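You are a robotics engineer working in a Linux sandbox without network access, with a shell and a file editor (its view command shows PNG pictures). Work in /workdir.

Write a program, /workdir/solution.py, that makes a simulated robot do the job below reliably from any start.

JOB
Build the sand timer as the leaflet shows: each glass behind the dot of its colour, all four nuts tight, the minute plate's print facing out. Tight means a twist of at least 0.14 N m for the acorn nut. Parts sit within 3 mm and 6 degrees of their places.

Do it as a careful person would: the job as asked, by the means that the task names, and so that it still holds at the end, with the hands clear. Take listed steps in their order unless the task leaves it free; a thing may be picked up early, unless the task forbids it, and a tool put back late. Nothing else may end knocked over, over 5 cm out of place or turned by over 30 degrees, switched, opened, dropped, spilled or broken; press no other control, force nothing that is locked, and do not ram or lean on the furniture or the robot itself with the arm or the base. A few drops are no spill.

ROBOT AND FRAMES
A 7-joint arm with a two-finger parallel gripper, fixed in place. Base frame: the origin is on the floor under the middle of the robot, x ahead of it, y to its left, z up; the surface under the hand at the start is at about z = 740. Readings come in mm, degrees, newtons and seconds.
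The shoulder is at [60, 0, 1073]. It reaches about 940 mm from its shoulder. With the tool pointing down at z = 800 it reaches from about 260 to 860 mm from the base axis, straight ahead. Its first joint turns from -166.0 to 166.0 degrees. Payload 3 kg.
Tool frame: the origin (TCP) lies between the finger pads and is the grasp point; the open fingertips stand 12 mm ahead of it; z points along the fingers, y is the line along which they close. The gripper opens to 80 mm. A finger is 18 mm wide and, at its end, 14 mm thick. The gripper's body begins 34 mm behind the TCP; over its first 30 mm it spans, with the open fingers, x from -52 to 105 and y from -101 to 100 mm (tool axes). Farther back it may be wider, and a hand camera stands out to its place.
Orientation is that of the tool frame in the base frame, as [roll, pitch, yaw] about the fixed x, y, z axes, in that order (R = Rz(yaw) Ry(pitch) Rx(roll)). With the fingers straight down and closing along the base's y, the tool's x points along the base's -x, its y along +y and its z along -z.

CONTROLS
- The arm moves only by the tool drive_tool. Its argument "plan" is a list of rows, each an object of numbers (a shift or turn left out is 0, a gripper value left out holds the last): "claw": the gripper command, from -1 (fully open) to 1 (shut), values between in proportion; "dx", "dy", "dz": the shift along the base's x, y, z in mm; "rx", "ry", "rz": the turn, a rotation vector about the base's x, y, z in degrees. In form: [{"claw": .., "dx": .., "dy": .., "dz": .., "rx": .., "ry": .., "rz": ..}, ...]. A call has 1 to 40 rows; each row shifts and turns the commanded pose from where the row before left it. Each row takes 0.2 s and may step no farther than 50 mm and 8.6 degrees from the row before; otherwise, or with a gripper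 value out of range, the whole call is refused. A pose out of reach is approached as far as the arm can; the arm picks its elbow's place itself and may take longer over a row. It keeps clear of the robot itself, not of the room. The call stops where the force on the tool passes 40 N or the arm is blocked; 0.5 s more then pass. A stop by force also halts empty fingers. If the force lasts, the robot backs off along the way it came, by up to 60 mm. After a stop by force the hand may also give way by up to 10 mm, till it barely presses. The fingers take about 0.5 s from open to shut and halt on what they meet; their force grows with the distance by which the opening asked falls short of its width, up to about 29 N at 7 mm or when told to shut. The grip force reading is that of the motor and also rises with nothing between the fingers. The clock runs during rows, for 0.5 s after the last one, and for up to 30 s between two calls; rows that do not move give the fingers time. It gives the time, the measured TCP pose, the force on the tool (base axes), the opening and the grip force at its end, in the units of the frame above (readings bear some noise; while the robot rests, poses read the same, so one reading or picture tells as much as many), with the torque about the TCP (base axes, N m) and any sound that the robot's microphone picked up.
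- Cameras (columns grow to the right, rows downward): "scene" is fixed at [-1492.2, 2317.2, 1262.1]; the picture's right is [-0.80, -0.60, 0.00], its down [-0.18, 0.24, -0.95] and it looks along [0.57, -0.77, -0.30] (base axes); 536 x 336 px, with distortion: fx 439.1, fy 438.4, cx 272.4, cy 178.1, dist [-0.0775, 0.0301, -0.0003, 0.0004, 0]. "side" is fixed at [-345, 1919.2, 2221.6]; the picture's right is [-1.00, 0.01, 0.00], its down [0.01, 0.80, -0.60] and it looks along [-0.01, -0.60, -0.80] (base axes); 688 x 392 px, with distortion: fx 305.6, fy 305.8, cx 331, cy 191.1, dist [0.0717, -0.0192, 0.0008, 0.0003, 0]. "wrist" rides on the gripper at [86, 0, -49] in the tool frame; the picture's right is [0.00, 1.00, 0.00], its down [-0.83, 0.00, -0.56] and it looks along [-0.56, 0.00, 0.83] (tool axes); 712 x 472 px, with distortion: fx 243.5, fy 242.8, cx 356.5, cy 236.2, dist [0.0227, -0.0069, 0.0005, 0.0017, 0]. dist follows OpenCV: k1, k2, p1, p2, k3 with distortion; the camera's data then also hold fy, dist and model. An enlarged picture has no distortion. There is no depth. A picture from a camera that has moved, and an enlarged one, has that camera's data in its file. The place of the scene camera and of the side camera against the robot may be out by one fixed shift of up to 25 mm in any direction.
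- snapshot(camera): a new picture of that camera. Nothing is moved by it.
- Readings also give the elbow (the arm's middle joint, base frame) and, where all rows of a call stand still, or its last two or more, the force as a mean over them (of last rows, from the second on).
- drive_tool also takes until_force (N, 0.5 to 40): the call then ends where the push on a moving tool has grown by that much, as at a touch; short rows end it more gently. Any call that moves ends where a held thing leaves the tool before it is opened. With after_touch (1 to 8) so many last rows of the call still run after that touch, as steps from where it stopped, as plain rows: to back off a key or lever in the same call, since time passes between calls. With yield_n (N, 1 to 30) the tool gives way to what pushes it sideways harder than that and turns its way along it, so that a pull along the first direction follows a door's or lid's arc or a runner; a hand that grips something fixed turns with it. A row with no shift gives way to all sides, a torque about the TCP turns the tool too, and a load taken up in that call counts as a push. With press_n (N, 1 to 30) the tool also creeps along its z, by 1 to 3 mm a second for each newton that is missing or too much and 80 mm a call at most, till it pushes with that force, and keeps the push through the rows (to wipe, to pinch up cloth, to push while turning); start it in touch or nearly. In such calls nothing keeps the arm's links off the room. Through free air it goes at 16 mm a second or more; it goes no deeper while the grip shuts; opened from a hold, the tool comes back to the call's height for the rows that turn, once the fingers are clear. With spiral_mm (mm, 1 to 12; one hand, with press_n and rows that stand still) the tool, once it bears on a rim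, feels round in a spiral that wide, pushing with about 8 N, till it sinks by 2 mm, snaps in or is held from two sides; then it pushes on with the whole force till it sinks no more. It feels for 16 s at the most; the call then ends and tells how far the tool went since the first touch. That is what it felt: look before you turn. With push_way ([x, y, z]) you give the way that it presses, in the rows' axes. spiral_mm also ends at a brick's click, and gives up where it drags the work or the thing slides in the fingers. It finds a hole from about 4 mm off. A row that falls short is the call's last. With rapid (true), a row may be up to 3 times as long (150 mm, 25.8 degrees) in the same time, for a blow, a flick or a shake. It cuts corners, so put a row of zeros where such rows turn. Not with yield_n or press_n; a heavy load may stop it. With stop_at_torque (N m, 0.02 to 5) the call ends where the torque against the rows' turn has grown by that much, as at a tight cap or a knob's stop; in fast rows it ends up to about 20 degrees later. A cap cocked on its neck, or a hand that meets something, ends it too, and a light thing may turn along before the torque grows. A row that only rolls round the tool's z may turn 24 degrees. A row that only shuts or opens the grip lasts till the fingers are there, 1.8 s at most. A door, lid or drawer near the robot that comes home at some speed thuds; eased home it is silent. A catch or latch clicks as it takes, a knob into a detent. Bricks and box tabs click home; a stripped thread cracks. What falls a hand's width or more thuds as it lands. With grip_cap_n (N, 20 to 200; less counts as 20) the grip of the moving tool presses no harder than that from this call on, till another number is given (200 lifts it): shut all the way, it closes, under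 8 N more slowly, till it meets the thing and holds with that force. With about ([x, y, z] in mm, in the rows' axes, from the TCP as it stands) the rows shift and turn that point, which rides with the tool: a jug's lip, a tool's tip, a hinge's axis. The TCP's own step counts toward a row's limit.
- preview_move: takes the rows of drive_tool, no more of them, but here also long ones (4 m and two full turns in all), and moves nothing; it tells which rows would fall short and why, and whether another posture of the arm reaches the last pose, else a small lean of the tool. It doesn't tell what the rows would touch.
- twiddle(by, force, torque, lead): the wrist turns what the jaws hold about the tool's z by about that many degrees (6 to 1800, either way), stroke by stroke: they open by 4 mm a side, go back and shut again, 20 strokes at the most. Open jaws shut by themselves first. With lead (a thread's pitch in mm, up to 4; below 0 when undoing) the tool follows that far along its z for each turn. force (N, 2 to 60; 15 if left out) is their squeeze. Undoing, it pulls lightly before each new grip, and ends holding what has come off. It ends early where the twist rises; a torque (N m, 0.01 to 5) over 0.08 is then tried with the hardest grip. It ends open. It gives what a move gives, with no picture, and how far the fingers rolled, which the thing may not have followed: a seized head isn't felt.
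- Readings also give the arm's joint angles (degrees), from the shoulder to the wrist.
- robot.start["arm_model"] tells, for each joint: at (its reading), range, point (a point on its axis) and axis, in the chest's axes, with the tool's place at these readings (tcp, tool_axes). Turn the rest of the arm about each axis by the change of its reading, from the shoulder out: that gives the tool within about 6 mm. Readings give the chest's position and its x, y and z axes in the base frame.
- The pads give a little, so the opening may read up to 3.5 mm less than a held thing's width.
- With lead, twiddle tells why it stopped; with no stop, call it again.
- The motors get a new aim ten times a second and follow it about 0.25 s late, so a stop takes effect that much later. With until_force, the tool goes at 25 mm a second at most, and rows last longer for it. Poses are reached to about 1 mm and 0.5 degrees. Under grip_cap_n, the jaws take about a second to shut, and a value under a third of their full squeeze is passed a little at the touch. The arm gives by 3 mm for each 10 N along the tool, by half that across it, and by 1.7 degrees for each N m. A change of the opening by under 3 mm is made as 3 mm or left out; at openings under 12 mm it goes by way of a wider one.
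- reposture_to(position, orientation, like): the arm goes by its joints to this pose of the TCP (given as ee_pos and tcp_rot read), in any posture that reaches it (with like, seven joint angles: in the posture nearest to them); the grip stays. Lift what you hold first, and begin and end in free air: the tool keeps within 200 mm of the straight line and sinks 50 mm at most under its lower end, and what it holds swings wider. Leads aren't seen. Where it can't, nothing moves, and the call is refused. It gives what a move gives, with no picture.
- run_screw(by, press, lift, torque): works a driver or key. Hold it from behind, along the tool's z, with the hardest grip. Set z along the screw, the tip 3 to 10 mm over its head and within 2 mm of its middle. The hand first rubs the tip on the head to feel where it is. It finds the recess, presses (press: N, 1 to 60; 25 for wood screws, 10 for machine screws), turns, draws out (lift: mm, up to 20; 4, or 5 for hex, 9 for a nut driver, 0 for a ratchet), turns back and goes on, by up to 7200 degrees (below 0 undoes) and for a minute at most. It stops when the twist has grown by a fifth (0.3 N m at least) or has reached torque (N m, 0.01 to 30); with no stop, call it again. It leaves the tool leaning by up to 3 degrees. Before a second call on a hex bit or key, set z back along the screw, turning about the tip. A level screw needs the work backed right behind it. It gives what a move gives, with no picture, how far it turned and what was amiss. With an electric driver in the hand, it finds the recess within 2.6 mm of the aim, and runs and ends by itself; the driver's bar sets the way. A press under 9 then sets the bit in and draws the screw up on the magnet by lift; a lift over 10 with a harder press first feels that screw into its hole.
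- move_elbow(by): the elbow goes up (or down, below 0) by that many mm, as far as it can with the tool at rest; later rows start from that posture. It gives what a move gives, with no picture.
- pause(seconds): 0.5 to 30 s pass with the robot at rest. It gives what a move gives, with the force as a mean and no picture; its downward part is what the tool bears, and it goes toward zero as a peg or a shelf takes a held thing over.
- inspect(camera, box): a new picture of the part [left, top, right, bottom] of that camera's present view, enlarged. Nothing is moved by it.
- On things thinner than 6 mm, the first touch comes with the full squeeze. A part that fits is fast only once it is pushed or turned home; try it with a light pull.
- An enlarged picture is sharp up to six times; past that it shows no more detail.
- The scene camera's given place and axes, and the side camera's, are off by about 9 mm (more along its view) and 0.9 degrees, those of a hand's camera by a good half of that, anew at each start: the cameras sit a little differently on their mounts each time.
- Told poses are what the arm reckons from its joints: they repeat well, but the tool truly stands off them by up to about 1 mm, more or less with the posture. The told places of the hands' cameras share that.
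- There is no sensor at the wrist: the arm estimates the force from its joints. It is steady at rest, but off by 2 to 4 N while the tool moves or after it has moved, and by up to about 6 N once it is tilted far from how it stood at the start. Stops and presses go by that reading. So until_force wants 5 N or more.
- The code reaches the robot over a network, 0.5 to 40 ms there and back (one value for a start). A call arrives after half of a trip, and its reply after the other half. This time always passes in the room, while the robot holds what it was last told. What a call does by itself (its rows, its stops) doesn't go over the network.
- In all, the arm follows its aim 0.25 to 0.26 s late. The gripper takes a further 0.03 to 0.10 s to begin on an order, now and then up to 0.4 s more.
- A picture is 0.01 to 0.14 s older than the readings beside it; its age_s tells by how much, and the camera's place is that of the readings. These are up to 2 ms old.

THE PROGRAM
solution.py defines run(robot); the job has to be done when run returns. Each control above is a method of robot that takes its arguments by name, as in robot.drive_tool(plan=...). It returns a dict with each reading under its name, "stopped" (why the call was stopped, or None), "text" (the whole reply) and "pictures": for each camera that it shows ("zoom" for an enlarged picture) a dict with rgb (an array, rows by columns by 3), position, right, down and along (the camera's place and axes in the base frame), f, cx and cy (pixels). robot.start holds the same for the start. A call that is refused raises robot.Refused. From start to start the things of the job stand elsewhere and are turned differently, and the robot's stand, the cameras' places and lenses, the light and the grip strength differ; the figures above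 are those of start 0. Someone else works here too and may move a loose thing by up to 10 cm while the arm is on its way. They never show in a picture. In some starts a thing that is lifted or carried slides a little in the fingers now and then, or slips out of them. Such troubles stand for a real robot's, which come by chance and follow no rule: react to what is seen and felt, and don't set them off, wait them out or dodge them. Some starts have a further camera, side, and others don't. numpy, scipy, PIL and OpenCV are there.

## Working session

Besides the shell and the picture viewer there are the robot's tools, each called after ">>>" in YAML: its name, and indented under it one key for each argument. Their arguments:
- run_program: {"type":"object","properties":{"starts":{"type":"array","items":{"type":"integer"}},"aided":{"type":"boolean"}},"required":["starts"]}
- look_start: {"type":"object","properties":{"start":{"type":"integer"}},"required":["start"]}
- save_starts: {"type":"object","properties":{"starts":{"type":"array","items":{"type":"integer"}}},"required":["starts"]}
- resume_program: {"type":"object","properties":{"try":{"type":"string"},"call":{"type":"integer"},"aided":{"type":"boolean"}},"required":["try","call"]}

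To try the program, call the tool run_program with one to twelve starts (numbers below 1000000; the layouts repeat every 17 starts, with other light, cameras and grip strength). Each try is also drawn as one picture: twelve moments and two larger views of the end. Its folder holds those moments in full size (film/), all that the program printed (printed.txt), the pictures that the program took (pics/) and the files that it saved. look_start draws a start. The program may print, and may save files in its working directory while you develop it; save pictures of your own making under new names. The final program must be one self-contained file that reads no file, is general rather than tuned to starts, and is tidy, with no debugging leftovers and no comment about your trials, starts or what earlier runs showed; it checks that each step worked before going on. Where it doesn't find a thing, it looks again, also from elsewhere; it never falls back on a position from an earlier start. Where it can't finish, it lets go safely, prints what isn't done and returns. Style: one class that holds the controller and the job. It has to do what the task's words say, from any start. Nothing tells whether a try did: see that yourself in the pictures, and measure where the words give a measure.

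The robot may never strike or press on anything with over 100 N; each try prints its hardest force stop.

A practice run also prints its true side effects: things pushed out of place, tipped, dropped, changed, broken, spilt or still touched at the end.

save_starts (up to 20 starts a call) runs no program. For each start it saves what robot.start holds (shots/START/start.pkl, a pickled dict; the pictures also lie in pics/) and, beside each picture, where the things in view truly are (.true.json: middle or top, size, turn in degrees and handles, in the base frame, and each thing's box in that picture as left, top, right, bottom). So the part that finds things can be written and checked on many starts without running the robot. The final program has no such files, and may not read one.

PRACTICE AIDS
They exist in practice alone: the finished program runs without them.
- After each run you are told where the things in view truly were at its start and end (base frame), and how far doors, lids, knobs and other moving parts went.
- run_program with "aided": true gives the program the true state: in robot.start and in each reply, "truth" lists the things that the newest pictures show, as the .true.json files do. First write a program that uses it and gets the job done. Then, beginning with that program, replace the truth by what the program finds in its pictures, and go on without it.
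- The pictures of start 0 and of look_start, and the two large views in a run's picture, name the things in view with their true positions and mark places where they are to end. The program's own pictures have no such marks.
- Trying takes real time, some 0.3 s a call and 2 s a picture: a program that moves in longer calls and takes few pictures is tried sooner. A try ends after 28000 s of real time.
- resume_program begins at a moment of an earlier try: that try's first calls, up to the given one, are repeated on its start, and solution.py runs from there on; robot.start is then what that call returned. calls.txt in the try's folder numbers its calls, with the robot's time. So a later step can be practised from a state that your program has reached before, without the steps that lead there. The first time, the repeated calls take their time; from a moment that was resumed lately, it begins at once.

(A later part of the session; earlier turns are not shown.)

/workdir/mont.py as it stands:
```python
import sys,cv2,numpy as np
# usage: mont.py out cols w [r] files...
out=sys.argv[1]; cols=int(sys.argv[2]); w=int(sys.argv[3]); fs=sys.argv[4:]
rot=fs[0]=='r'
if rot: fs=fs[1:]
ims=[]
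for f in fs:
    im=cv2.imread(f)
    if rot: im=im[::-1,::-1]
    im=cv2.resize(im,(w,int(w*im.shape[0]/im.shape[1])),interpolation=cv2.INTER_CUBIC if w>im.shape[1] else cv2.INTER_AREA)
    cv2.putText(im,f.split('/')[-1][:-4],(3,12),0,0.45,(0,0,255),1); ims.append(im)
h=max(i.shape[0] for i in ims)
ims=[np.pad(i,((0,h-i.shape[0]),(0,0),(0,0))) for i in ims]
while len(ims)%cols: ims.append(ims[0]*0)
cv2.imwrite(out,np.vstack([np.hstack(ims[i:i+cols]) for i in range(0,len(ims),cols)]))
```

>>> run_program:
  starts: [0,17,34,51]

```text
start 0: the program crashed; ended at 124 s after 90 calls; force stops 0; side effects: none; picture: runs/009_start0/film.png
truly, at the start (base frame, mm): timer base middle [591.0, -55.0, 808.0], turned 169.0 degrees; cork seat middle [575.0, 134.0, 750.0], turned 59.0 degrees; blue sand glass middle [705.0, 300.0, 793.0], turned 90.0 degrees; steel cap middle [424.0, 133.0, 753.0], turned -48.0 degrees; cork seat middle [870.0, 317.0, 750.0], turned 102.0 degrees; yellow sand glass middle [660.0, 74.0, 787.0], turned 147.0 degrees; steel cap middle [518.0, 261.0, 753.0], turned -25.0 degrees; cork seat middle [791.0, 323.0, 750.0], turned 147.0 degrees; red sand glass middle [705.0, 370.0, 793.0], turned 90.0 degrees; steel cap middle [498.0, 351.0, 753.0], turned -31.0 degrees; spindle middle [752.0, -257.0, 796.0], turned 86.0 degrees; spindle middle [748.0, -317.0, 796.0], turned 86.0 degrees; spindle middle [744.0, -376.0, 796.0], turned 86.0 degrees; spindle middle [740.0, -436.0, 796.0], turned 86.0 degrees; timer top middle [470.0, -298.0, 746.0], turned 94.0 degrees; minute plate middle [750.0, 11.0, 761.0], turned -104.0 degrees
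truly, at the end (base frame, mm): timer base middle [591.0, -55.0, 808.0], turned 169.0 degrees; cork seat middle [589.0, -67.0, 764.0], turned -51.0 degrees; blue sand glass middle [705.0, 300.0, 793.0], turned 90.0 degrees; steel cap middle [424.0, 133.0, 753.0], turned -48.0 degrees; cork seat middle [870.0, 317.0, 750.0], turned 102.0 degrees; yellow sand glass middle [589.0, -66.0, 807.0], turned 136.0 degrees; steel cap middle [589.0, -66.0, 856.0], turned -36.0 degrees; cork seat middle [791.0, 323.0, 750.0], turned 147.0 degrees; red sand glass middle [705.0, 370.0, 793.0], turned 90.0 degrees; spindle middle [673.0, -55.0, 810.0], turned 79.0 degrees; spindle middle [662.0, -110.0, 810.0], turned 79.0 degrees; spindle middle [516.0, -24.0, 810.0], turned 79.0 degrees; spindle middle [740.0, -436.0, 796.0], turned 86.0 degrees; timer top middle [470.0, -298.0, 746.0], turned 94.0 degrees; minute plate middle [750.0, 11.0, 761.0], turned -104.0 degrees; acorn nut middle [594.0, -179.0, 750.0], turned 113.0 degrees
W [-80.   28.2 116.2] err [0. 0. 0. 0. 0. 0.] F [1.4, -1.2, -0.1] M [0.08, 0.16, -0.26] gap 33.8 0.0  []
at t 104.7 inW [-210.1  275.2  101.9] err [ 0.2 -0.4 -0.1  0.   0.2 -0.1] F [-0.1, 0.0, -0.1] M [-0.09, 0.21, -0.11] gap 33.8 0.0  []
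grip t 105.6 inW [-210.1  275.2  102. ] err [ 0.2 -0.4  0.   0.   0.1 -0.1] F [-0.1, -0.1, -0.1] M [-0.08, 0.21, -0.11] gap 16.9 28.7  []
lifted t 108.1 inW [-209.8  274.6  252.4] err [ 0.   0.3  0.4  0.   0.2 -0.1] F [-0.6, -1.1, -0.4] M [0.06, -0.09, -0.05] gap 16.9 28.5  []
enter t 115.7 inW [ 80.3 -28.2 216.3] err [-0.2  0.2  0.3  0.1 -0.1 -0.1] F [1.5, 0.0, 0.2] M [0.02, 0.21, 0.01] gap 16.9 29.3  []
slide t 120.0 inW [ 80.  -27.8 125. ] err [-0.  -0.2  1.   0.1 -0.1 -0.1] F [0.2, 0.0, 0.4] M [-0.22, 0.22, 0.03] gap 16.9 29.5  []
final t 122.3 inW [ 80.  -27.8 115.9] err [-0.  -0.2  3.9  0.1 -0.1 -0.1] F [0.0, 0.0, 0.0] M [-0.01, -0.03, -0.07] gap 16.9 29.2 stopped in row 8: the force on the tool  ["stopped in row 8: the force on the tool changed by as much as was asked; the commanded pose now lies on the row's line, as far along as the tool got"]
grip t 123.2 inW [ 80.  -27.8 115.9] err [0. 0. 0. 0. 0. 0.] F [-0.1, -0.4, -0.2] M [0.02, -0.02, -0.07] gap 33.8 0.1  []
Traceback (most recent call last):
  File "solution.py", line 522, in run
    {522:e1,391:e2,397:e3,450:e4}[min((522,391,397,450),key=lambda x:abs(x+.4-robot.start['ee_pos'][0]))](b)
    ~~~~~~~~~~~~~~~~~~~~~~~~~~~~~~~~~~~~~~~~~~~~~~~~~~~~~~~~~~~~~~~~~~~~~~~~~~~~~~~~~~~~~~~~~~~~~~~~~~~~~^^^
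  File "solution.py", line 451, in e1
    b.pick(shift(x,y,748+94)@turn(z=-4)@DOWN,34,'spindle',lift=150)
    ~~~~~~^^^^^^^^^^^^^^^^^^^^^^^^^^^^^^^^^^^^^^^^^^^^^^^^^^^^^^^^^
  File "solution.py", line 429, in pick
    s.fly(hi); s.go(shift(z=30)@G,gap=gap); s.go(G,step=15,still=1,tag='at'); s.grip(0,**kw); s.zoom(G[:3,3]-[0,0,10],70,name+'_grip'); s.go(shift(z=25)@G,step=12); s.go(hi if lift is None else shift(z=lift)@G,still=1,tag='lifted'); s.zoom(s.T[:3,3]-[0,0,10],70,name+'_held')
    ~~~~~^^^^
  File "solution.py", line 416, in fly
    q,ok=postures(s.arm,[T]); assert ok[0],q
                                     ~~^^^
AssertionError: [[-3.26978459e+01  6.85418202e+01  2.32158633e-02  3.10000000e+01
  -1.74016537e-02  8.35613831e+01 -2.86920692e+01]]

start 17: the program crashed; ended at 77 s after 51 calls; force stops 0; side effects: none; picture: runs/009_start17/film.png
truly, at the start (base frame, mm): timer base middle [591.0, -55.0, 808.0], turned 169.0 degrees; cork seat middle [575.0, 134.0, 750.0], turned 59.0 degrees; blue sand glass middle [705.0, 300.0, 793.0], turned 90.0 degrees; steel cap middle [424.0, 133.0, 753.0], turned -48.0 degrees; cork seat middle [870.0, 317.0, 750.0], turned 102.0 degrees; yellow sand glass middle [660.0, 74.0, 787.0], turned 147.0 degrees; steel cap middle [518.0, 261.0, 753.0], turned -25.0 degrees; cork seat middle [791.0, 323.0, 750.0], turned 147.0 degrees; red sand glass middle [705.0, 370.0, 793.0], turned 90.0 degrees; steel cap middle [498.0, 351.0, 753.0], turned -31.0 degrees; spindle middle [752.0, -257.0, 796.0], turned 86.0 degrees; spindle middle [748.0, -317.0, 796.0], turned 86.0 degrees; spindle middle [744.0, -376.0, 796.0], turned 86.0 degrees; spindle middle [740.0, -436.0, 796.0], turned 86.0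 degrees; timer top middle [470.0, -298.0, 746.0], turned 94.0 degrees; minute plate middle [750.0, 11.0, 761.0], turned -104.0 degrees
truly, at the end (base frame, mm): timer base middle [591.0, -55.0, 808.0], turned 169.0 degrees; cork seat middle [575.0, 134.0, 750.0], turned 59.0 degrees; blue sand glass middle [705.0, 300.0, 793.0], turned 90.0 degrees; steel cap middle [424.0, 133.0, 753.0], turned -48.0 degrees; cork seat middle [870.0, 317.0, 750.0], turned 102.0 degrees; yellow sand glass middle [660.0, 74.0, 787.0], turned 147.0 degrees; steel cap middle [518.0, 261.0, 753.0], turned -25.0 degrees; cork seat middle [791.0, 323.0, 750.0], turned 147.0 degrees; red sand glass middle [705.0, 370.0, 793.0], turned 90.0 degrees; steel cap middle [498.0, 351.0, 753.0], turned -31.0 degrees; spindle middle [752.0, -257.0, 796.0], turned 86.0 degrees; spindle middle [748.0, -317.0, 796.0], turned 86.0 degrees; spindle middle [744.0, -376.0, 796.0], turned 86.0 degrees; spindle middle [740.0, -436.0, 796.0], turned 86.0 degrees; timer top middle [470.0, -298.0, 746.0], turned 94.0 degrees; minute plate middle [750.0, 11.0, 761.0], turned -104.0 degrees
0.0  []
floor -35 t 43.8 inW [184.8 160.6  15.4] err [-0.2  0.1 10.4  0.   0.1 -0. ] F [-1.1, -1.7, -1.9] M [0.35, -0.24, -0.08] gap 40.0 0.0 stopped in row 30: the force on the tool ["stopped in row 30: the force on the tool changed by as much as was asked; the commanded pose now lies on the row's line, as far along as the tool got"]
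floor -45 t 51.5 inW [183.7 160.9  32.4] err [ 0.8 -0.4 27.4 -0.3 -0.1  0. ] F [-1.2, -0.1, 0.4] M [0.17, -0.14, 0.01] gap 40.1 0.1 stopped in row 21: the force on the tool ["stopped in row 21: the force on the tool changed by as much as was asked; the commanded pose now lies on the row's line, as far along as the tool got"]
floor 60 t 63.3 inW [184.6 160.5  22.5] err [ 0.   0.2 17.5  0.2  0.1  0. ] F [-2.5, 0.9, 2.9] M [0.03, 0.09, -0.1] gap 40.1 0.1 stopped in row 26: the force on the tool ["stopped in row 26: the force on the tool changed by as much as was asked; the commanded pose now lies on the row's line, as far along as the tool got"]
floor 70 t 71.0 inW [184.4 161.   33.5] err [ 0.1 -0.4 28.5 -0.   0.   0.1] F [-2.3, 0.7, 2.0] M [-0.25, 0.15, -0.08] gap 40.1 0.0 stopped in row 20: the force on the tool ["stopped in row 20: the force on the tool changed by as much as was asked; the commanded pose now lies on the row's line, as far along as the tool got"]
Traceback (most recent call last):
  File "solution.py", line 522, in run
    {522:e1,391:e2,397:e3,450:e4}[min((522,391,397,450),key=lambda x:abs(x+.4-robot.start['ee_pos'][0]))](b)
    ~~~~~~~~~~~~~~~~~~~~~~~~~~~~~~~~~~~~~~~~~~~~~~~~~~~~~~~~~~~~~~~~~~~~~~~~~~~~~~~~~~~~~~~~~~~~~~~~~~~~~^^^
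  File "solution.py", line 482, in e2
    b.fly(shift(z=160)@P); b.go(shift(z=110)@P); b.go(shift(z=5)@P,step=2,until_force=6,tag='roll %d'%t); b.go(shift(z=160)@P)
                                                 ~~~~^^^^^^^^^^^^^^^^^^^^^^^^^^^^^^^^^^^^^^^^^^^^^^^^^^^
  File "solution.py", line 411, in go
    s.last=s.r.drive_tool(plan=[row]*n+[{'dx':0}]*still,**kw)
           ~~~~~~~~~~~~~~^^^^^^^^^^^^^^^^^^^^^^^^^^^^^^^^^^^^
Refused: the rows must be a list of 1 to 40 entries

start 34: the program ran to its end; ended at 54 s after 47 calls; force stops 0; side effects: none; picture: runs/009_start34/film.png
truly, at the start (base frame, mm): timer base middle [591.0, -55.0, 808.0], turned 169.0 degrees; cork seat middle [575.0, 134.0, 750.0], turned 59.0 degrees; blue sand glass middle [705.0, 300.0, 793.0], turned 90.0 degrees; steel cap middle [424.0, 133.0, 753.0], turned -48.0 degrees; cork seat middle [870.0, 317.0, 750.0], turned 102.0 degrees; yellow sand glass middle [660.0, 74.0, 787.0], turned 147.0 degrees; steel cap middle [518.0, 261.0, 753.0], turned -25.0 degrees; cork seat middle [791.0, 323.0, 750.0], turned 147.0 degrees; red sand glass middle [705.0, 370.0, 793.0], turned 90.0 degrees; steel cap middle [498.0, 351.0, 753.0], turned -31.0 degrees; spindle middle [752.0, -257.0, 796.0], turned 86.0 degrees; spindle middle [748.0, -317.0, 796.0], turned 86.0 degrees; spindle middle [744.0, -376.0, 796.0], turned 86.0 degrees; spindle middle [740.0, -436.0, 796.0], turned 86.0 degrees; timer top middle [470.0, -298.0, 746.0], turned 94.0 degrees; minute plate middle [750.0, 11.0, 761.0], turned -104.0 degrees
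truly, at the end (base frame, mm): timer base middle [589.0, -55.0, 808.0], turned 170.0 degrees; cork seat middle [575.0, 134.0, 750.0], turned 59.0 degrees; blue sand glass middle [705.0, 300.0, 793.0], turned 90.0 degrees; cork seat middle [870.0, 317.0, 750.0], turned 102.0 degrees; yellow sand glass middle [399.0, 300.0, 787.0], turned 147.0 degrees; steel cap middle [518.0, 261.0, 753.0], turned -25.0 degrees; cork seat middle [791.0, 323.0, 750.0], turned 147.0 degrees; red sand glass middle [705.0, 370.0, 793.0], turned 90.0 degrees; spindle middle [752.0, -257.0, 796.0], turned 86.0 degrees; spindle middle [748.0, -317.0, 796.0], turned 86.0 degrees; spindle middle [744.0, -376.0, 796.0], turned 86.0 degrees; spindle middle [740.0, -436.0, 796.0], turned 86.0 degrees; timer top middle [470.0, -298.0, 746.0], turned 94.0 degrees; minute plate middle [601.0, -11.0, 774.0], turned 169.0 degrees; acorn nut middle [594.0, -179.0, 750.0], turned 113.0 degrees; acorn nut middle [678.0, -178.0, 750.0], turned 147.0 degrees
0.12] gap 18.8 27.8  []
aside down t 15.5 inW [ 254.7 -324.8   94.4] err [ 0.5  0.   4.4 -0.   0.1  0.1] F [1.0, -0.8, -1.2] M [-0.15, 0.27, -0.04] gap 18.8 28.0 stopped in row 13: the force on the tool ["stopped in row 13: the force on the tool changed by as much as was asked; the commanded pose now lies on the row's line, as far along as the tool got"]
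grip t 16.5 inW [ 254.7 -324.8   94.3] err [ 0.   0.  -0.1  0.   0.   0. ] F [0.9, -0.8, -0.9] M [-0.15, 0.27, -0.04] gap 39.8 0.1  []
at t 27.3 inW [-146.4 -166.6   44.2] err [ 0.2 -0.1 10.2  0.2 -0.   0. ] F [1.5, -1.5, 0.5] M [0.33, 0.14, -0.07] gap 19.8 0.1 stopped in row 25: the force on the tool ["stopped in row 25: the force on the tool changed by as much as was asked; the commanded pose now lies on the row's line, as far along as the tool got"]
grip t 28.2 inW [-146.6 -166.6   44.4] err [0.2 0.  0.2 0.  0.  0. ] F [2.3, -1.7, 0.6] M [0.34, 0.26, -0.09] gap 2.2 28.3  []
lift t 29.8 inW [-146.3 -166.6   64.1] err [ 0.1 -0.1  0.1 -0.2 -0.1  0. ] F [-0.5, -1.0, 0.6] M [0.19, 0.0, -0.02] gap 2.2 28.4  []
over t 35.8 inW [-98.1 -57.   70.1] err [ 0.1  0.   0.2 -0.1 -0.2  0.3] F [2.1, -0.4, 0.7] M [-0.06, 0.15, 0.01] gap 2.2 28.1  []
down t 38.4 inW [-98.2 -57.   63.2] err [ 0.2 -0.1 16.3 -0.1 -0.2  0.3] F [3.0, -0.3, -0.4] M [-0.18, 0.42, -0.06] gap 2.2 28.4 stopped in row 10: the force on the tool ["stopped in row 10: the force on the tool changed by as much as was asked; the commanded pose now lies on the row's line, as far along as the tool got"]
grip t 39.4 inW [-98.2 -57.   63.3] err [0.  0.  0.1 0.  0.  0. ] F [2.9, -0.3, -0.1] M [-0.19, 0.42, -0.06] gap 16.2 0.1  []
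behind t 44.1 inW [-124.2  -57.3   42.2] err [-0.7  0.4  0.2  0.2  0.4 -0.1] F [2.1, -0.4, 0.3] M [-0.08, 0.14, 0.09] gap 0.0 21.2  []
push t 46.8 inW [-104.8  -56.6   42.3] err [-0.3 -0.4  0.3  0.2  0.4 -0.1] F [3.8, -1.6, -1.0] M [0.2, 0.45, -0.17] gap 0.0 20.5  []
push t 49.0 inW [-89.7 -57.3  42.1] err [-0.2  0.3  0.1  0.2  0.4 -0.1] F [3.9, -1.7, 0.9] M [0.11, 0.43, -0.12] gap 0.0 20.9  []
push t 50.6 inW [-81.6 -57.2  42.9] err [ 1.6 -0.1  0.9  0.3  0.6  0.2] F [8.7, -2.7, 1.1] M [0.0, 0.59, -0.1] gap 0.0 20.7  []
push t 51.7 inW [-80.7 -57.1  42.2] err [ 6.6 -1.2  0.2  0.2  0.4  0. ] F [2.1, -0.7, 0.3] M [-0.05, 0.31, -0.35] gap 0.0 20.4 stopped in row 3: the force on the tool  ["stopped in row 3: the force on the tool changed by as much as was asked; the commanded pose now lies on the row's line, as far along as the tool got"]

start 51: the program ran to its end; ended at 98 s after 50 calls; force stops 1, the hardest at 40 N; side effects: none; picture: runs/009_start51/film.png
truly, at the start (base frame, mm): timer base middle [591.0, -55.0, 808.0], turned 169.0 degrees; cork seat middle [575.0, 134.0, 750.0], turned 60.0 degrees; blue sand glass middle [705.0, 300.0, 793.0], turned 90.0 degrees; steel cap middle [423.0, 133.0, 753.0], turned -48.0 degrees; cork seat middle [870.0, 317.0, 750.0], turned 102.0 degrees; yellow sand glass middle [660.0, 74.0, 787.0], turned 147.0 degrees; steel cap middle [517.0, 261.0, 753.0], turned -25.0 degrees; cork seat middle [791.0, 324.0, 750.0], turned 147.0 degrees; red sand glass middle [705.0, 370.0, 793.0], turned 90.0 degrees; steel cap middle [498.0, 352.0, 753.0], turned -31.0 degrees; spindle middle [752.0, -256.0, 796.0], turned 86.0 degrees; spindle middle [748.0, -316.0, 796.0], turned 86.0 degrees;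 spindle middle [744.0, -376.0, 796.0], turned 86.0 degrees; spindle middle [740.0, -436.0, 796.0], turned 86.0 degrees; timer top middle [470.0, -298.0, 746.0], turned 94.0 degrees; minute plate middle [750.0, 11.0, 761.0], turned -104.0 degrees
truly, at the end (base frame, mm): timer base middle [497.0, -41.0, 808.0], turned 160.0 degrees; cork seat middle [665.0, 128.0, 750.0], turned 62.0 degrees; blue sand glass middle [705.0, 300.0, 793.0], turned 90.0 degrees; steel cap middle [423.0, 133.0, 753.0], turned -48.0 degrees; yellow sand glass middle [660.0, 74.0, 787.0], turned 147.0 degrees; steel cap middle [517.0, 261.0, 753.0], turned -25.0 degrees; red sand glass middle [705.0, 370.0, 793.0], turned 90.0 degrees; spindle middle [752.0, -256.0, 796.0], turned 86.0 degrees; spindle middle [748.0, -316.0, 796.0], turned 86.0 degrees; spindle middle [744.0, -376.0, 796.0], turned 86.0 degrees; spindle middle [740.0, -436.0, 796.0], turned 86.0 degrees; timer top middle [470.0, -298.0, 746.0], turned 94.0 degrees; minute plate middle [750.0, 11.0, 761.0], turned -104.0 degrees; acorn nut middle [595.0, -179.0, 750.0], turned 113.0 degrees; acorn nut middle [678.0, -178.0, 750.0], turned 147.0 degrees; acorn nut middle [563.0, -261.0, 754.0], turned 80.0 degrees
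he force on the tool changed by as much as was asked; the commanded pose now lies on the row's line, as far along as the tool got"]
spiral t 62.9 inW [-0.3  7.4 34.3] err [0. 0. 0. 0. 0. 0.] F [6.1, 3.8, 8.8] M [-0.13, -0.1, -0.09] gap 0.0 0.0  ['the tool went since the first touch: [-3.8, -9.4, 0.0]', 'stops so far: 1, the hardest at 40 N']
yield t 66.9 inW [ 5.4  2.  34.4] err [0. 0. 0. 0. 0. 0.] F [-2.2, 1.0, 6.8] M [-0.02, 0.07, -0.04] gap 0.0 0.4  ['stops so far: 1, the hardest at 40 N']
yield t 70.9 inW [-0.5  1.9 34.3] err [0. 0. 0. 0. 0. 0.] F [-2.3, 3.3, 6.5] M [-0.26, 0.09, -0.01] gap 0.0 0.1  ['stops so far: 1, the hardest at 40 N']
seat over t 76.0 inW [ 0.4 -0.2 54.2] err [-0.3  0.3  0.2  0.2  0.2  0.2] F [1.0, 0.9, 0.5] M [-0.18, -0.04, 0.01] gap 0.0 0.0  ['stops so far: 1, the hardest at 40 N']
seat down t 79.7 inW [ 0.3 -0.5 34.3] err [-0.2  0.6  1.3  0.2  0.2  0.2] F [0.3, 0.7, -0.2] M [-0.21, -0.01, 0.18] gap 0.0 0.0 stopped in row 14: the force on the tool ['stops so far: 1, the hardest at 40 N', "stopped in row 14: the force on the tool changed by as much as was asked; the commanded pose now lies on the row's line, as far along as the tool got"]
grip t 80.6 inW [ 0.   0.5 34.5] err [ 0.1 -1.   0.2  0.   0.   0. ] F [-0.4, 0.2, -0.2] M [-0.14, -0.11, 0.1] gap 45.1 0.0  ['stops so far: 1, the hardest at 40 N']
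grip t 86.0 inW [ 79.9  -0.2 125.2] err [ 0.1  0.2  0.2 -0.4 -0.2  0. ] F [3.2, 3.5, -0.9] M [-0.13, 0.06, 0.23] gap 61.9 39.3  ['stops so far: 1, the hardest at 40 N']
drag t 89.0 inW [176.4  19.4 125.1] err [ 1.6 -0.9  0.1 -0.1 -0.3 -0.3] F [3.7, 0.8, 1.4] M [-0.59, 0.03, -0.12] gap 61.9 38.6  ['stops so far: 1, the hardest at 40 N']
turn t 90.9 inW [180.   20.3 123.1] err [-2.1 -1.1 -1.9  0.1  0.2  8.3] F [0.0, -0.2, -0.3] M [0.07, 0.03, 0.02] gap 5.8 39.4 stopped in row 4: the held thing left th ['stops so far: 1, the hardest at 40 N', 'stopped in row 4: the held thing left the tool; the commanded pose is now the measured one']
lift t 92.8 inW [177.7  18.  137.8] err [ 0.6  0.7 -2.2 -0.5  0.9  0.2] F [-0.7, 1.1, -8.4] M [-0.38, 0.32, -0.2] gap 6.0 39.1  ['stops so far: 1, the hardest at 40 N']
down t 94.6 inW [178.5  18.7 124.6] err [-0.3  0.2 -0.4 -0.1  0.1  0.2] F [-5.4, 1.7, -0.8] M [-0.21, -0.21, -0.09] gap 5.8 38.7  ['stops so far: 1, the hardest at 40 N']
grip t 96.2 inW [178.7  19.  124.5] err [-0.6 -0.1 -0.5 -0.2  0.2  0.3] F [1.1, -0.1, 0.1] M [-0.02, -0.03, -0.04] gap 79.7 0.1  ['stops so far: 1, the hardest at 40 N']
```

```bash
cd /workdir && for s in 0 17 51; do echo == $s; cut -c1-170 runs/009_start$s/printed.txt | grep -v '^  \|^Trace' | head -24; done; python mont.py v/a.png 4 470 r runs/009_start34/pics/*_zoom.png;  python mont.py v/b.png 4 400 r runs/009_start17/pics/*_zoom.png
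```

```text
== 0
at t 5.0 inW [  52.3 -194.8   22.5] err [-0.3 -0.1 -0.5  0.3  0.1  0.1] F [0.6, 0.2, 0.5] M [-0.15, 0.09, -0.11] gap 50.0 0.0  []
grip t 6.0 inW [  52.3 -194.8   22.5] err [-0.3 -0.1 -0.5  0.3  0.1  0.1] F [0.7, 0.0, 0.4] M [-0.13, 0.1, -0.1] gap 28.7 28.9  []
lifted t 8.7 inW [  51.9 -194.8  200.2] err [ 0.1 -0.2  0.2 -0.   0.1  0.1] F [0.9, 0.3, 0.0] M [0.04, 0.19, -0.12] gap 28.7 28.8  []
seat over t 14.4 inW [-0.1 -0.2 54.3] err [ 0.2  0.2  0.3  0.1  0.1 -0.2] F [0.2, -0.2, 0.6] M [-0.13, 0.16, -0.06] gap 28.7 29.3  []
seat down t 18.1 inW [-0.2 -0.2 36.1] err [ 0.3  0.2  3.1  0.1  0.1 -0.2] F [-0.1, -0.5, 1.3] M [0.1, 0.13, 0.02] gap 28.5 28.8 stopped in row 14: the force on the tool [
grip t 19.0 inW [-0.2 -0.2 36. ] err [ 0.   0.  -0.1  0.   0.   0. ] F [0.2, -0.5, 0.5] M [0.09, 0.11, 0.02] gap 44.5 0.0  []
at t 23.8 inW [ -43.2 -150.6   94.2] err [-0.3 -0.7  0.2 -0.1 -0.   0.1] F [0.5, -1.2, 0.8] M [0.14, 0.18, -0.06] gap 39.5 0.1  []
grip t 24.7 inW [ -43.3 -150.6   94.2] err [-0.2 -0.7  0.2 -0.2  0.  -0. ] F [0.6, -1.2, 0.9] M [0.13, 0.2, -0.06] gap 19.0 29.3  []
lifted t 27.2 inW [ -43.3 -151.6  244.6] err [ 0.   0.3  0.6 -0.1  0.  -0. ] F [0.8, 0.4, -0.3] M [-0.07, 0.2, -0.13] gap 19.0 29.4  []
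glass over t 31.2 inW [ 1.00e-01 -1.00e-01  1.33e+02] err [-0.1  0.2  0.   0.1 -0.   0.1] F [0.4, 0.6, -0.4] M [-0.06, 0.17, -0.05] gap 19.0 29.0  []
glass down t 34.8 inW [ -0.5   0.5 114.2] err [ 0.4 -0.5  5.2 -0.  -0.1  0.1] F [1.1, -2.0, 1.2] M [-0.02, 0.1, -0.08] gap 19.0 29.2 stopped in row 15: the force on the t
grip t 35.7 inW [-1.00e-01  3.00e-01  1.14e+02] err [-0.3  0.2 -0.2  0.   0.   0. ] F [0.5, -0.7, 0.3] M [0.07, 0.05, -0.1] gap 40.1 0.1  []
at t 41.1 inW [ 131.3 -309.    14.7] err [ 0.3 -0.2 -0.3  0.   0.1 -0.2] F [0.5, 0.8, 0.3] M [-0.16, 0.06, -0.17] gap 45.0 0.1  []
grip t 42.5 inW [ 131.3 -309.    14.7] err [ 0.3 -0.2 -0.3  0.   0.1 -0.2] F [0.4, 0.7, 0.4] M [-0.15, 0.06, -0.17] gap 26.2 29.0  []
lifted t 45.3 inW [ 131.5 -309.5  199.9] err [ 0.2  0.4 -0.1  0.   0.2 -0.2] F [-0.2, -0.6, -0.2] M [0.05, 0.07, -0.04] gap 26.2 29.4  []
cap over t 49.5 inW [ -0.2  -0.2 133.6] err [ 0.3  0.2 -0.4 -0.  -0.1 -0. ] F [0.2, -0.3, 0.0] M [-0.18, 0.23, 0.0] gap 26.2 29.8  []
cap down t 52.9 inW [ -0.2  -0.2 117.5] err [ 0.3  0.2  4.5 -0.  -0.1 -0. ] F [-0.4, -0.4, 0.7] M [0.0, 0.13, -0.02] gap 26.2 28.9 stopped in row 14: the force on the too
grip t 54.1 inW [-1.000e-01 -2.000e-01  1.175e+02] err [-0.1  0.   0.   0.   0.   0. ] F [-0.2, -0.5, -0.4] M [0.0, 0.13, -0.01] gap 45.2 0.2  []
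at t 59.4 inW [-195.5  155.7  102.5] err [-0.1  0.   0.5  0.1  0.1  0.1] F [1.1, 0.8, -0.2] M [-0.16, 0.28, -0.08] gap 34.2 0.0  []
grip t 60.3 inW [-195.5  155.7  102.5] err [-0.1  0.   0.5  0.1  0.1  0.1] F [1.2, 0.8, -0.2] M [-0.15, 0.3, -0.08] gap 16.9 29.4  []
lifted t 62.8 inW [-195.7  155.8  251.8] err [ 0.1 -0.1 -0.2  0.1  0.1  0.1] F [1.2, -0.1, -0.5] M [-0.19, 0.24, -0.06] gap 16.9 29.3  []
enter t 68.9 inW [-79.9 -27.9 216.3] err [-0.2 -0.1  0.3  0.  -0.   0. ] F [0.6, 0.1, 0.2] M [-0.11, 0.31, -0.08] gap 16.9 28.9  []
slide t 73.2 inW [-79.9 -27.6 125.2] err [-0.2 -0.4  1.2  0.  -0.   0. ] F [1.1, -0.6, 0.7] M [-0.05, 0.08, -0.04] gap 16.9 29.9  []
final t 75.7 inW [-80.1 -27.5 116.3] err [ 0.  -0.5  4.3  0.  -0.   0. ] F [0.5, -0.3, 1.1] M [-0.07, 0.17, -0.03] gap 16.9 29.3 stopped in row 8: the force on the tool  
== 17
at t 4.3 inW [-21.2 113.2  14.1] err [ 0.3 -0.   0.6 -0.   0.1 -0.2] F [0.7, -0.3, 0.1] M [0.07, -0.01, -0.05] gap 40.0 0.1  []
grip t 5.2 inW [-21.1 113.1  14.1] err [ 0.3  0.1  0.6 -0.   0.1 -0.2] F [0.7, -0.1, 0.2] M [0.07, -0.02, -0.04] gap 21.1 43.0  []
lifted t 8.0 inW [-20.4 113.1 200. ] err [-0.4  0.2  0.  -0.   0.1 -0.2] F [-1.4, -1.4, 0.9] M [0.17, -0.02, -0.04] gap 21.1 42.9  []
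lay over t 13.4 inW [180.7 180.5  25.7] err [ 0.1 -0.2  0.2  0.  -0.   0.1] F [0.1, -0.8, 0.2] M [0.08, 0.1, -0.01] gap 21.1 43.4  []
lay down t 15.5 inW [180.7 180.1  14.1] err [ 0.2  0.2  0.6 -0.1 -0.   0.1] F [-0.6, -1.4, 0.3] M [0.09, -0.09, -0.18] gap 21.1 43.0  []
grip t 16.4 inW [181.  180.   13.3] err [-0.1  0.3 -0.2  0.  -0.   0.1] F [-0.9, -1.4, 0.2] M [0.08, -0.13, -0.09] gap 40.0 0.0  []
at t 23.6 inW [181.7 175.7  15.9] err [ 0.  -0.3 -0.1  0.1  0.1  0. ] F [-2.5, 1.0, 2.7] M [-0.13, -0.12, -0.04] gap 40.0 0.1  []
grip t 24.6 inW [181.8 175.6  15.9] err [-0.1 -0.2 -0.1  0.1  0.1  0. ] F [-2.4, 1.0, 3.0] M [-0.07, -0.08, -0.08] gap 21.1 43.0  []
turned t 28.8 inW [184.  160.7 115.3] err [ 0.6 -0.2 -0.7  0.1 -0.1 -0. ] F [0.7, -0.3, -3.5] M [0.21, -0.16, 0.1] gap 21.1 43.2  []
down t 32.6 inW [184.7 160.6  17.1] err [-0.1  0.1  5.1 -0.  -0.1 -0. ] F [0.3, -0.9, 0.0] M [0.14, -0.15, 0.12] gap 21.1 42.5 stopped in row 11: the force on the tool ["
grip t 33.6 inW [184.7 160.5  17.1] err [0.  0.1 0.  0.  0.  0. ] F [0.2, -0.7, 0.0] M [0.14, -0.16, 0.11] gap 40.1 0.0  []
floor -35 t 43.8 inW [184.8 160.6  15.4] err [-0.2  0.1 10.4  0.   0.1 -0. ] F [-1.1, -1.7, -1.9] M [0.35, -0.24, -0.08] gap 40.0 0.0 stopped in row 30: the force on the 
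floor -45 t 51.5 inW [183.7 160.9  32.4] err [ 0.8 -0.4 27.4 -0.3 -0.1  0. ] F [-1.2, -0.1, 0.4] M [0.17, -0.14, 0.01] gap 40.1 0.1 stopped in row 21: the force on the to
floor 60 t 63.3 inW [184.6 160.5  22.5] err [ 0.   0.2 17.5  0.2  0.1  0. ] F [-2.5, 0.9, 2.9] M [0.03, 0.09, -0.1] gap 40.1 0.1 stopped in row 26: the force on the tool 
floor 70 t 71.0 inW [184.4 161.   33.5] err [ 0.1 -0.4 28.5 -0.   0.   0.1] F [-2.3, 0.7, 2.0] M [-0.25, 0.15, -0.08] gap 40.1 0.0 stopped in row 20: the force on the too
Refused: the rows must be a list of 1 to 40 entries
== 51
at t 5.2 inW [  52.6 -195.1   22.7] err [-0.5  0.2 -0.3 -0.1 -0.1  0.2] F [0.5, 1.9, 0.9] M [-0.15, 0.1, -0.09] gap 49.9 0.0  []
grip t 6.3 inW [  52.7 -195.    22.7] err [-0.6  0.2 -0.3 -0.1 -0.1  0.2] F [0.7, 2.1, 0.9] M [-0.17, 0.12, -0.09] gap 0.0 26.8  []
lifted t 9.0 inW [  51.6 -195.   200.1] err [ 0.5  0.   0.1 -0.1 -0.2  0.2] F [0.9, -0.6, -1.2] M [-0.12, 0.15, -0.14] gap 0.0 26.8  []
rim t 16.6 inW [ 1.9 -0.  34.3] err [ 0.1 -0.   1.3 -0.  -0.1 -0.1] F [0.5, 0.9, 1.9] M [-0.31, 0.12, -0.11] gap 0.0 26.8 stopped in row 12: the force on the tool ["stopp
spiral t 31.5 inW [ 2.7 -8.7 34.1] err [0. 0. 0. 0. 0. 0.] F [3.1, -3.6, 8.9] M [0.22, 0.11, -0.04] gap 0.0 26.7  ['the tool went since the first touch: [0.9, 8.7, -0.1]'
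rim t 36.0 inW [ 2.3  2.  34.4] err [-2.1  1.4  1.4  0.1  0.2  0. ] F [-0.1, 0.4, 0.8] M [-0.05, 0.01, -0.04] gap 0.0 26.6 stopped in row 11: the force on the tool ["stop
spiral t 45.1 inW [ 4.   1.5 34.5] err [0. 0. 0. 0. 0. 0.] F [1.5, -0.3, -1.5] M [0.01, 0.07, -0.03] gap 0.0 0.1 stopped in row 5: the force on the tool  ['the tool went 
rim t 50.1 inW [-2.3 -2.4 34.3] err [ 0.3  0.4  1.3 -0.1  0.   0. ] F [3.1, -0.9, 0.6] M [0.02, 0.25, -0.01] gap 0.0 0.1 stopped in row 12: the force on the tool ['stops 
spiral t 62.9 inW [-0.3  7.4 34.3] err [0. 0. 0. 0. 0. 0.] F [6.1, 3.8, 8.8] M [-0.13, -0.1, -0.09] gap 0.0 0.0  ['the tool went since the first touch: [-3.8, -9.4, 0.0]'
yield t 66.9 inW [ 5.4  2.  34.4] err [0. 0. 0. 0. 0. 0.] F [-2.2, 1.0, 6.8] M [-0.02, 0.07, -0.04] gap 0.0 0.4  ['stops so far: 1, the hardest at 40 N']
yield t 70.9 inW [-0.5  1.9 34.3] err [0. 0. 0. 0. 0. 0.] F [-2.3, 3.3, 6.5] M [-0.26, 0.09, -0.01] gap 0.0 0.1  ['stops so far: 1, the hardest at 40 N']
seat over t 76.0 inW [ 0.4 -0.2 54.2] err [-0.3  0.3  0.2  0.2  0.2  0.2] F [1.0, 0.9, 0.5] M [-0.18, -0.04, 0.01] gap 0.0 0.0  ['stops so far: 1, the hardest at 40 N']
seat down t 79.7 inW [ 0.3 -0.5 34.3] err [-0.2  0.6  1.3  0.2  0.2  0.2] F [0.3, 0.7, -0.2] M [-0.21, -0.01, 0.18] gap 0.0 0.0 stopped in row 14: the force on the tool [
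grip t 80.6 inW [ 0.   0.5 34.5] err [ 0.1 -1.   0.2  0.   0.   0. ] F [-0.4, 0.2, -0.2] M [-0.14, -0.11, 0.1] gap 45.1 0.0  ['stops so far: 1, the hardest at 40 N']
grip t 86.0 inW [ 79.9  -0.2 125.2] err [ 0.1  0.2  0.2 -0.4 -0.2  0. ] F [3.2, 3.5, -0.9] M [-0.13, 0.06, 0.23] gap 61.9 39.3  ['stops so far: 1, the hardest at 40 N']
drag t 89.0 inW [176.4  19.4 125.1] err [ 1.6 -0.9  0.1 -0.1 -0.3 -0.3] F [3.7, 0.8, 1.4] M [-0.59, 0.03, -0.12] gap 61.9 38.6  ['stops so far: 1, the hardest at 40 N']
turn t 90.9 inW [180.   20.3 123.1] err [-2.1 -1.1 -1.9  0.1  0.2  8.3] F [0.0, -0.2, -0.3] M [0.07, 0.03, 0.02] gap 5.8 39.4 stopped in row 4: the held thing left th ['s
lift t 92.8 inW [177.7  18.  137.8] err [ 0.6  0.7 -2.2 -0.5  0.9  0.2] F [-0.7, 1.1, -8.4] M [-0.38, 0.32, -0.2] gap 6.0 39.1  ['stops so far: 1, the hardest at 40 N']
down t 94.6 inW [178.5  18.7 124.6] err [-0.3  0.2 -0.4 -0.1  0.1  0.2] F [-5.4, 1.7, -0.8] M [-0.21, -0.21, -0.09] gap 5.8 38.7  ['stops so far: 1, the hardest at 40 N']
grip t 96.2 inW [178.7  19.  124.5] err [-0.6 -0.1 -0.5 -0.2  0.2  0.3] F [1.1, -0.1, 0.1] M [-0.02, -0.03, -0.04] gap 79.7 0.1  ['stops so far: 1, the hardest at 40 N']
```

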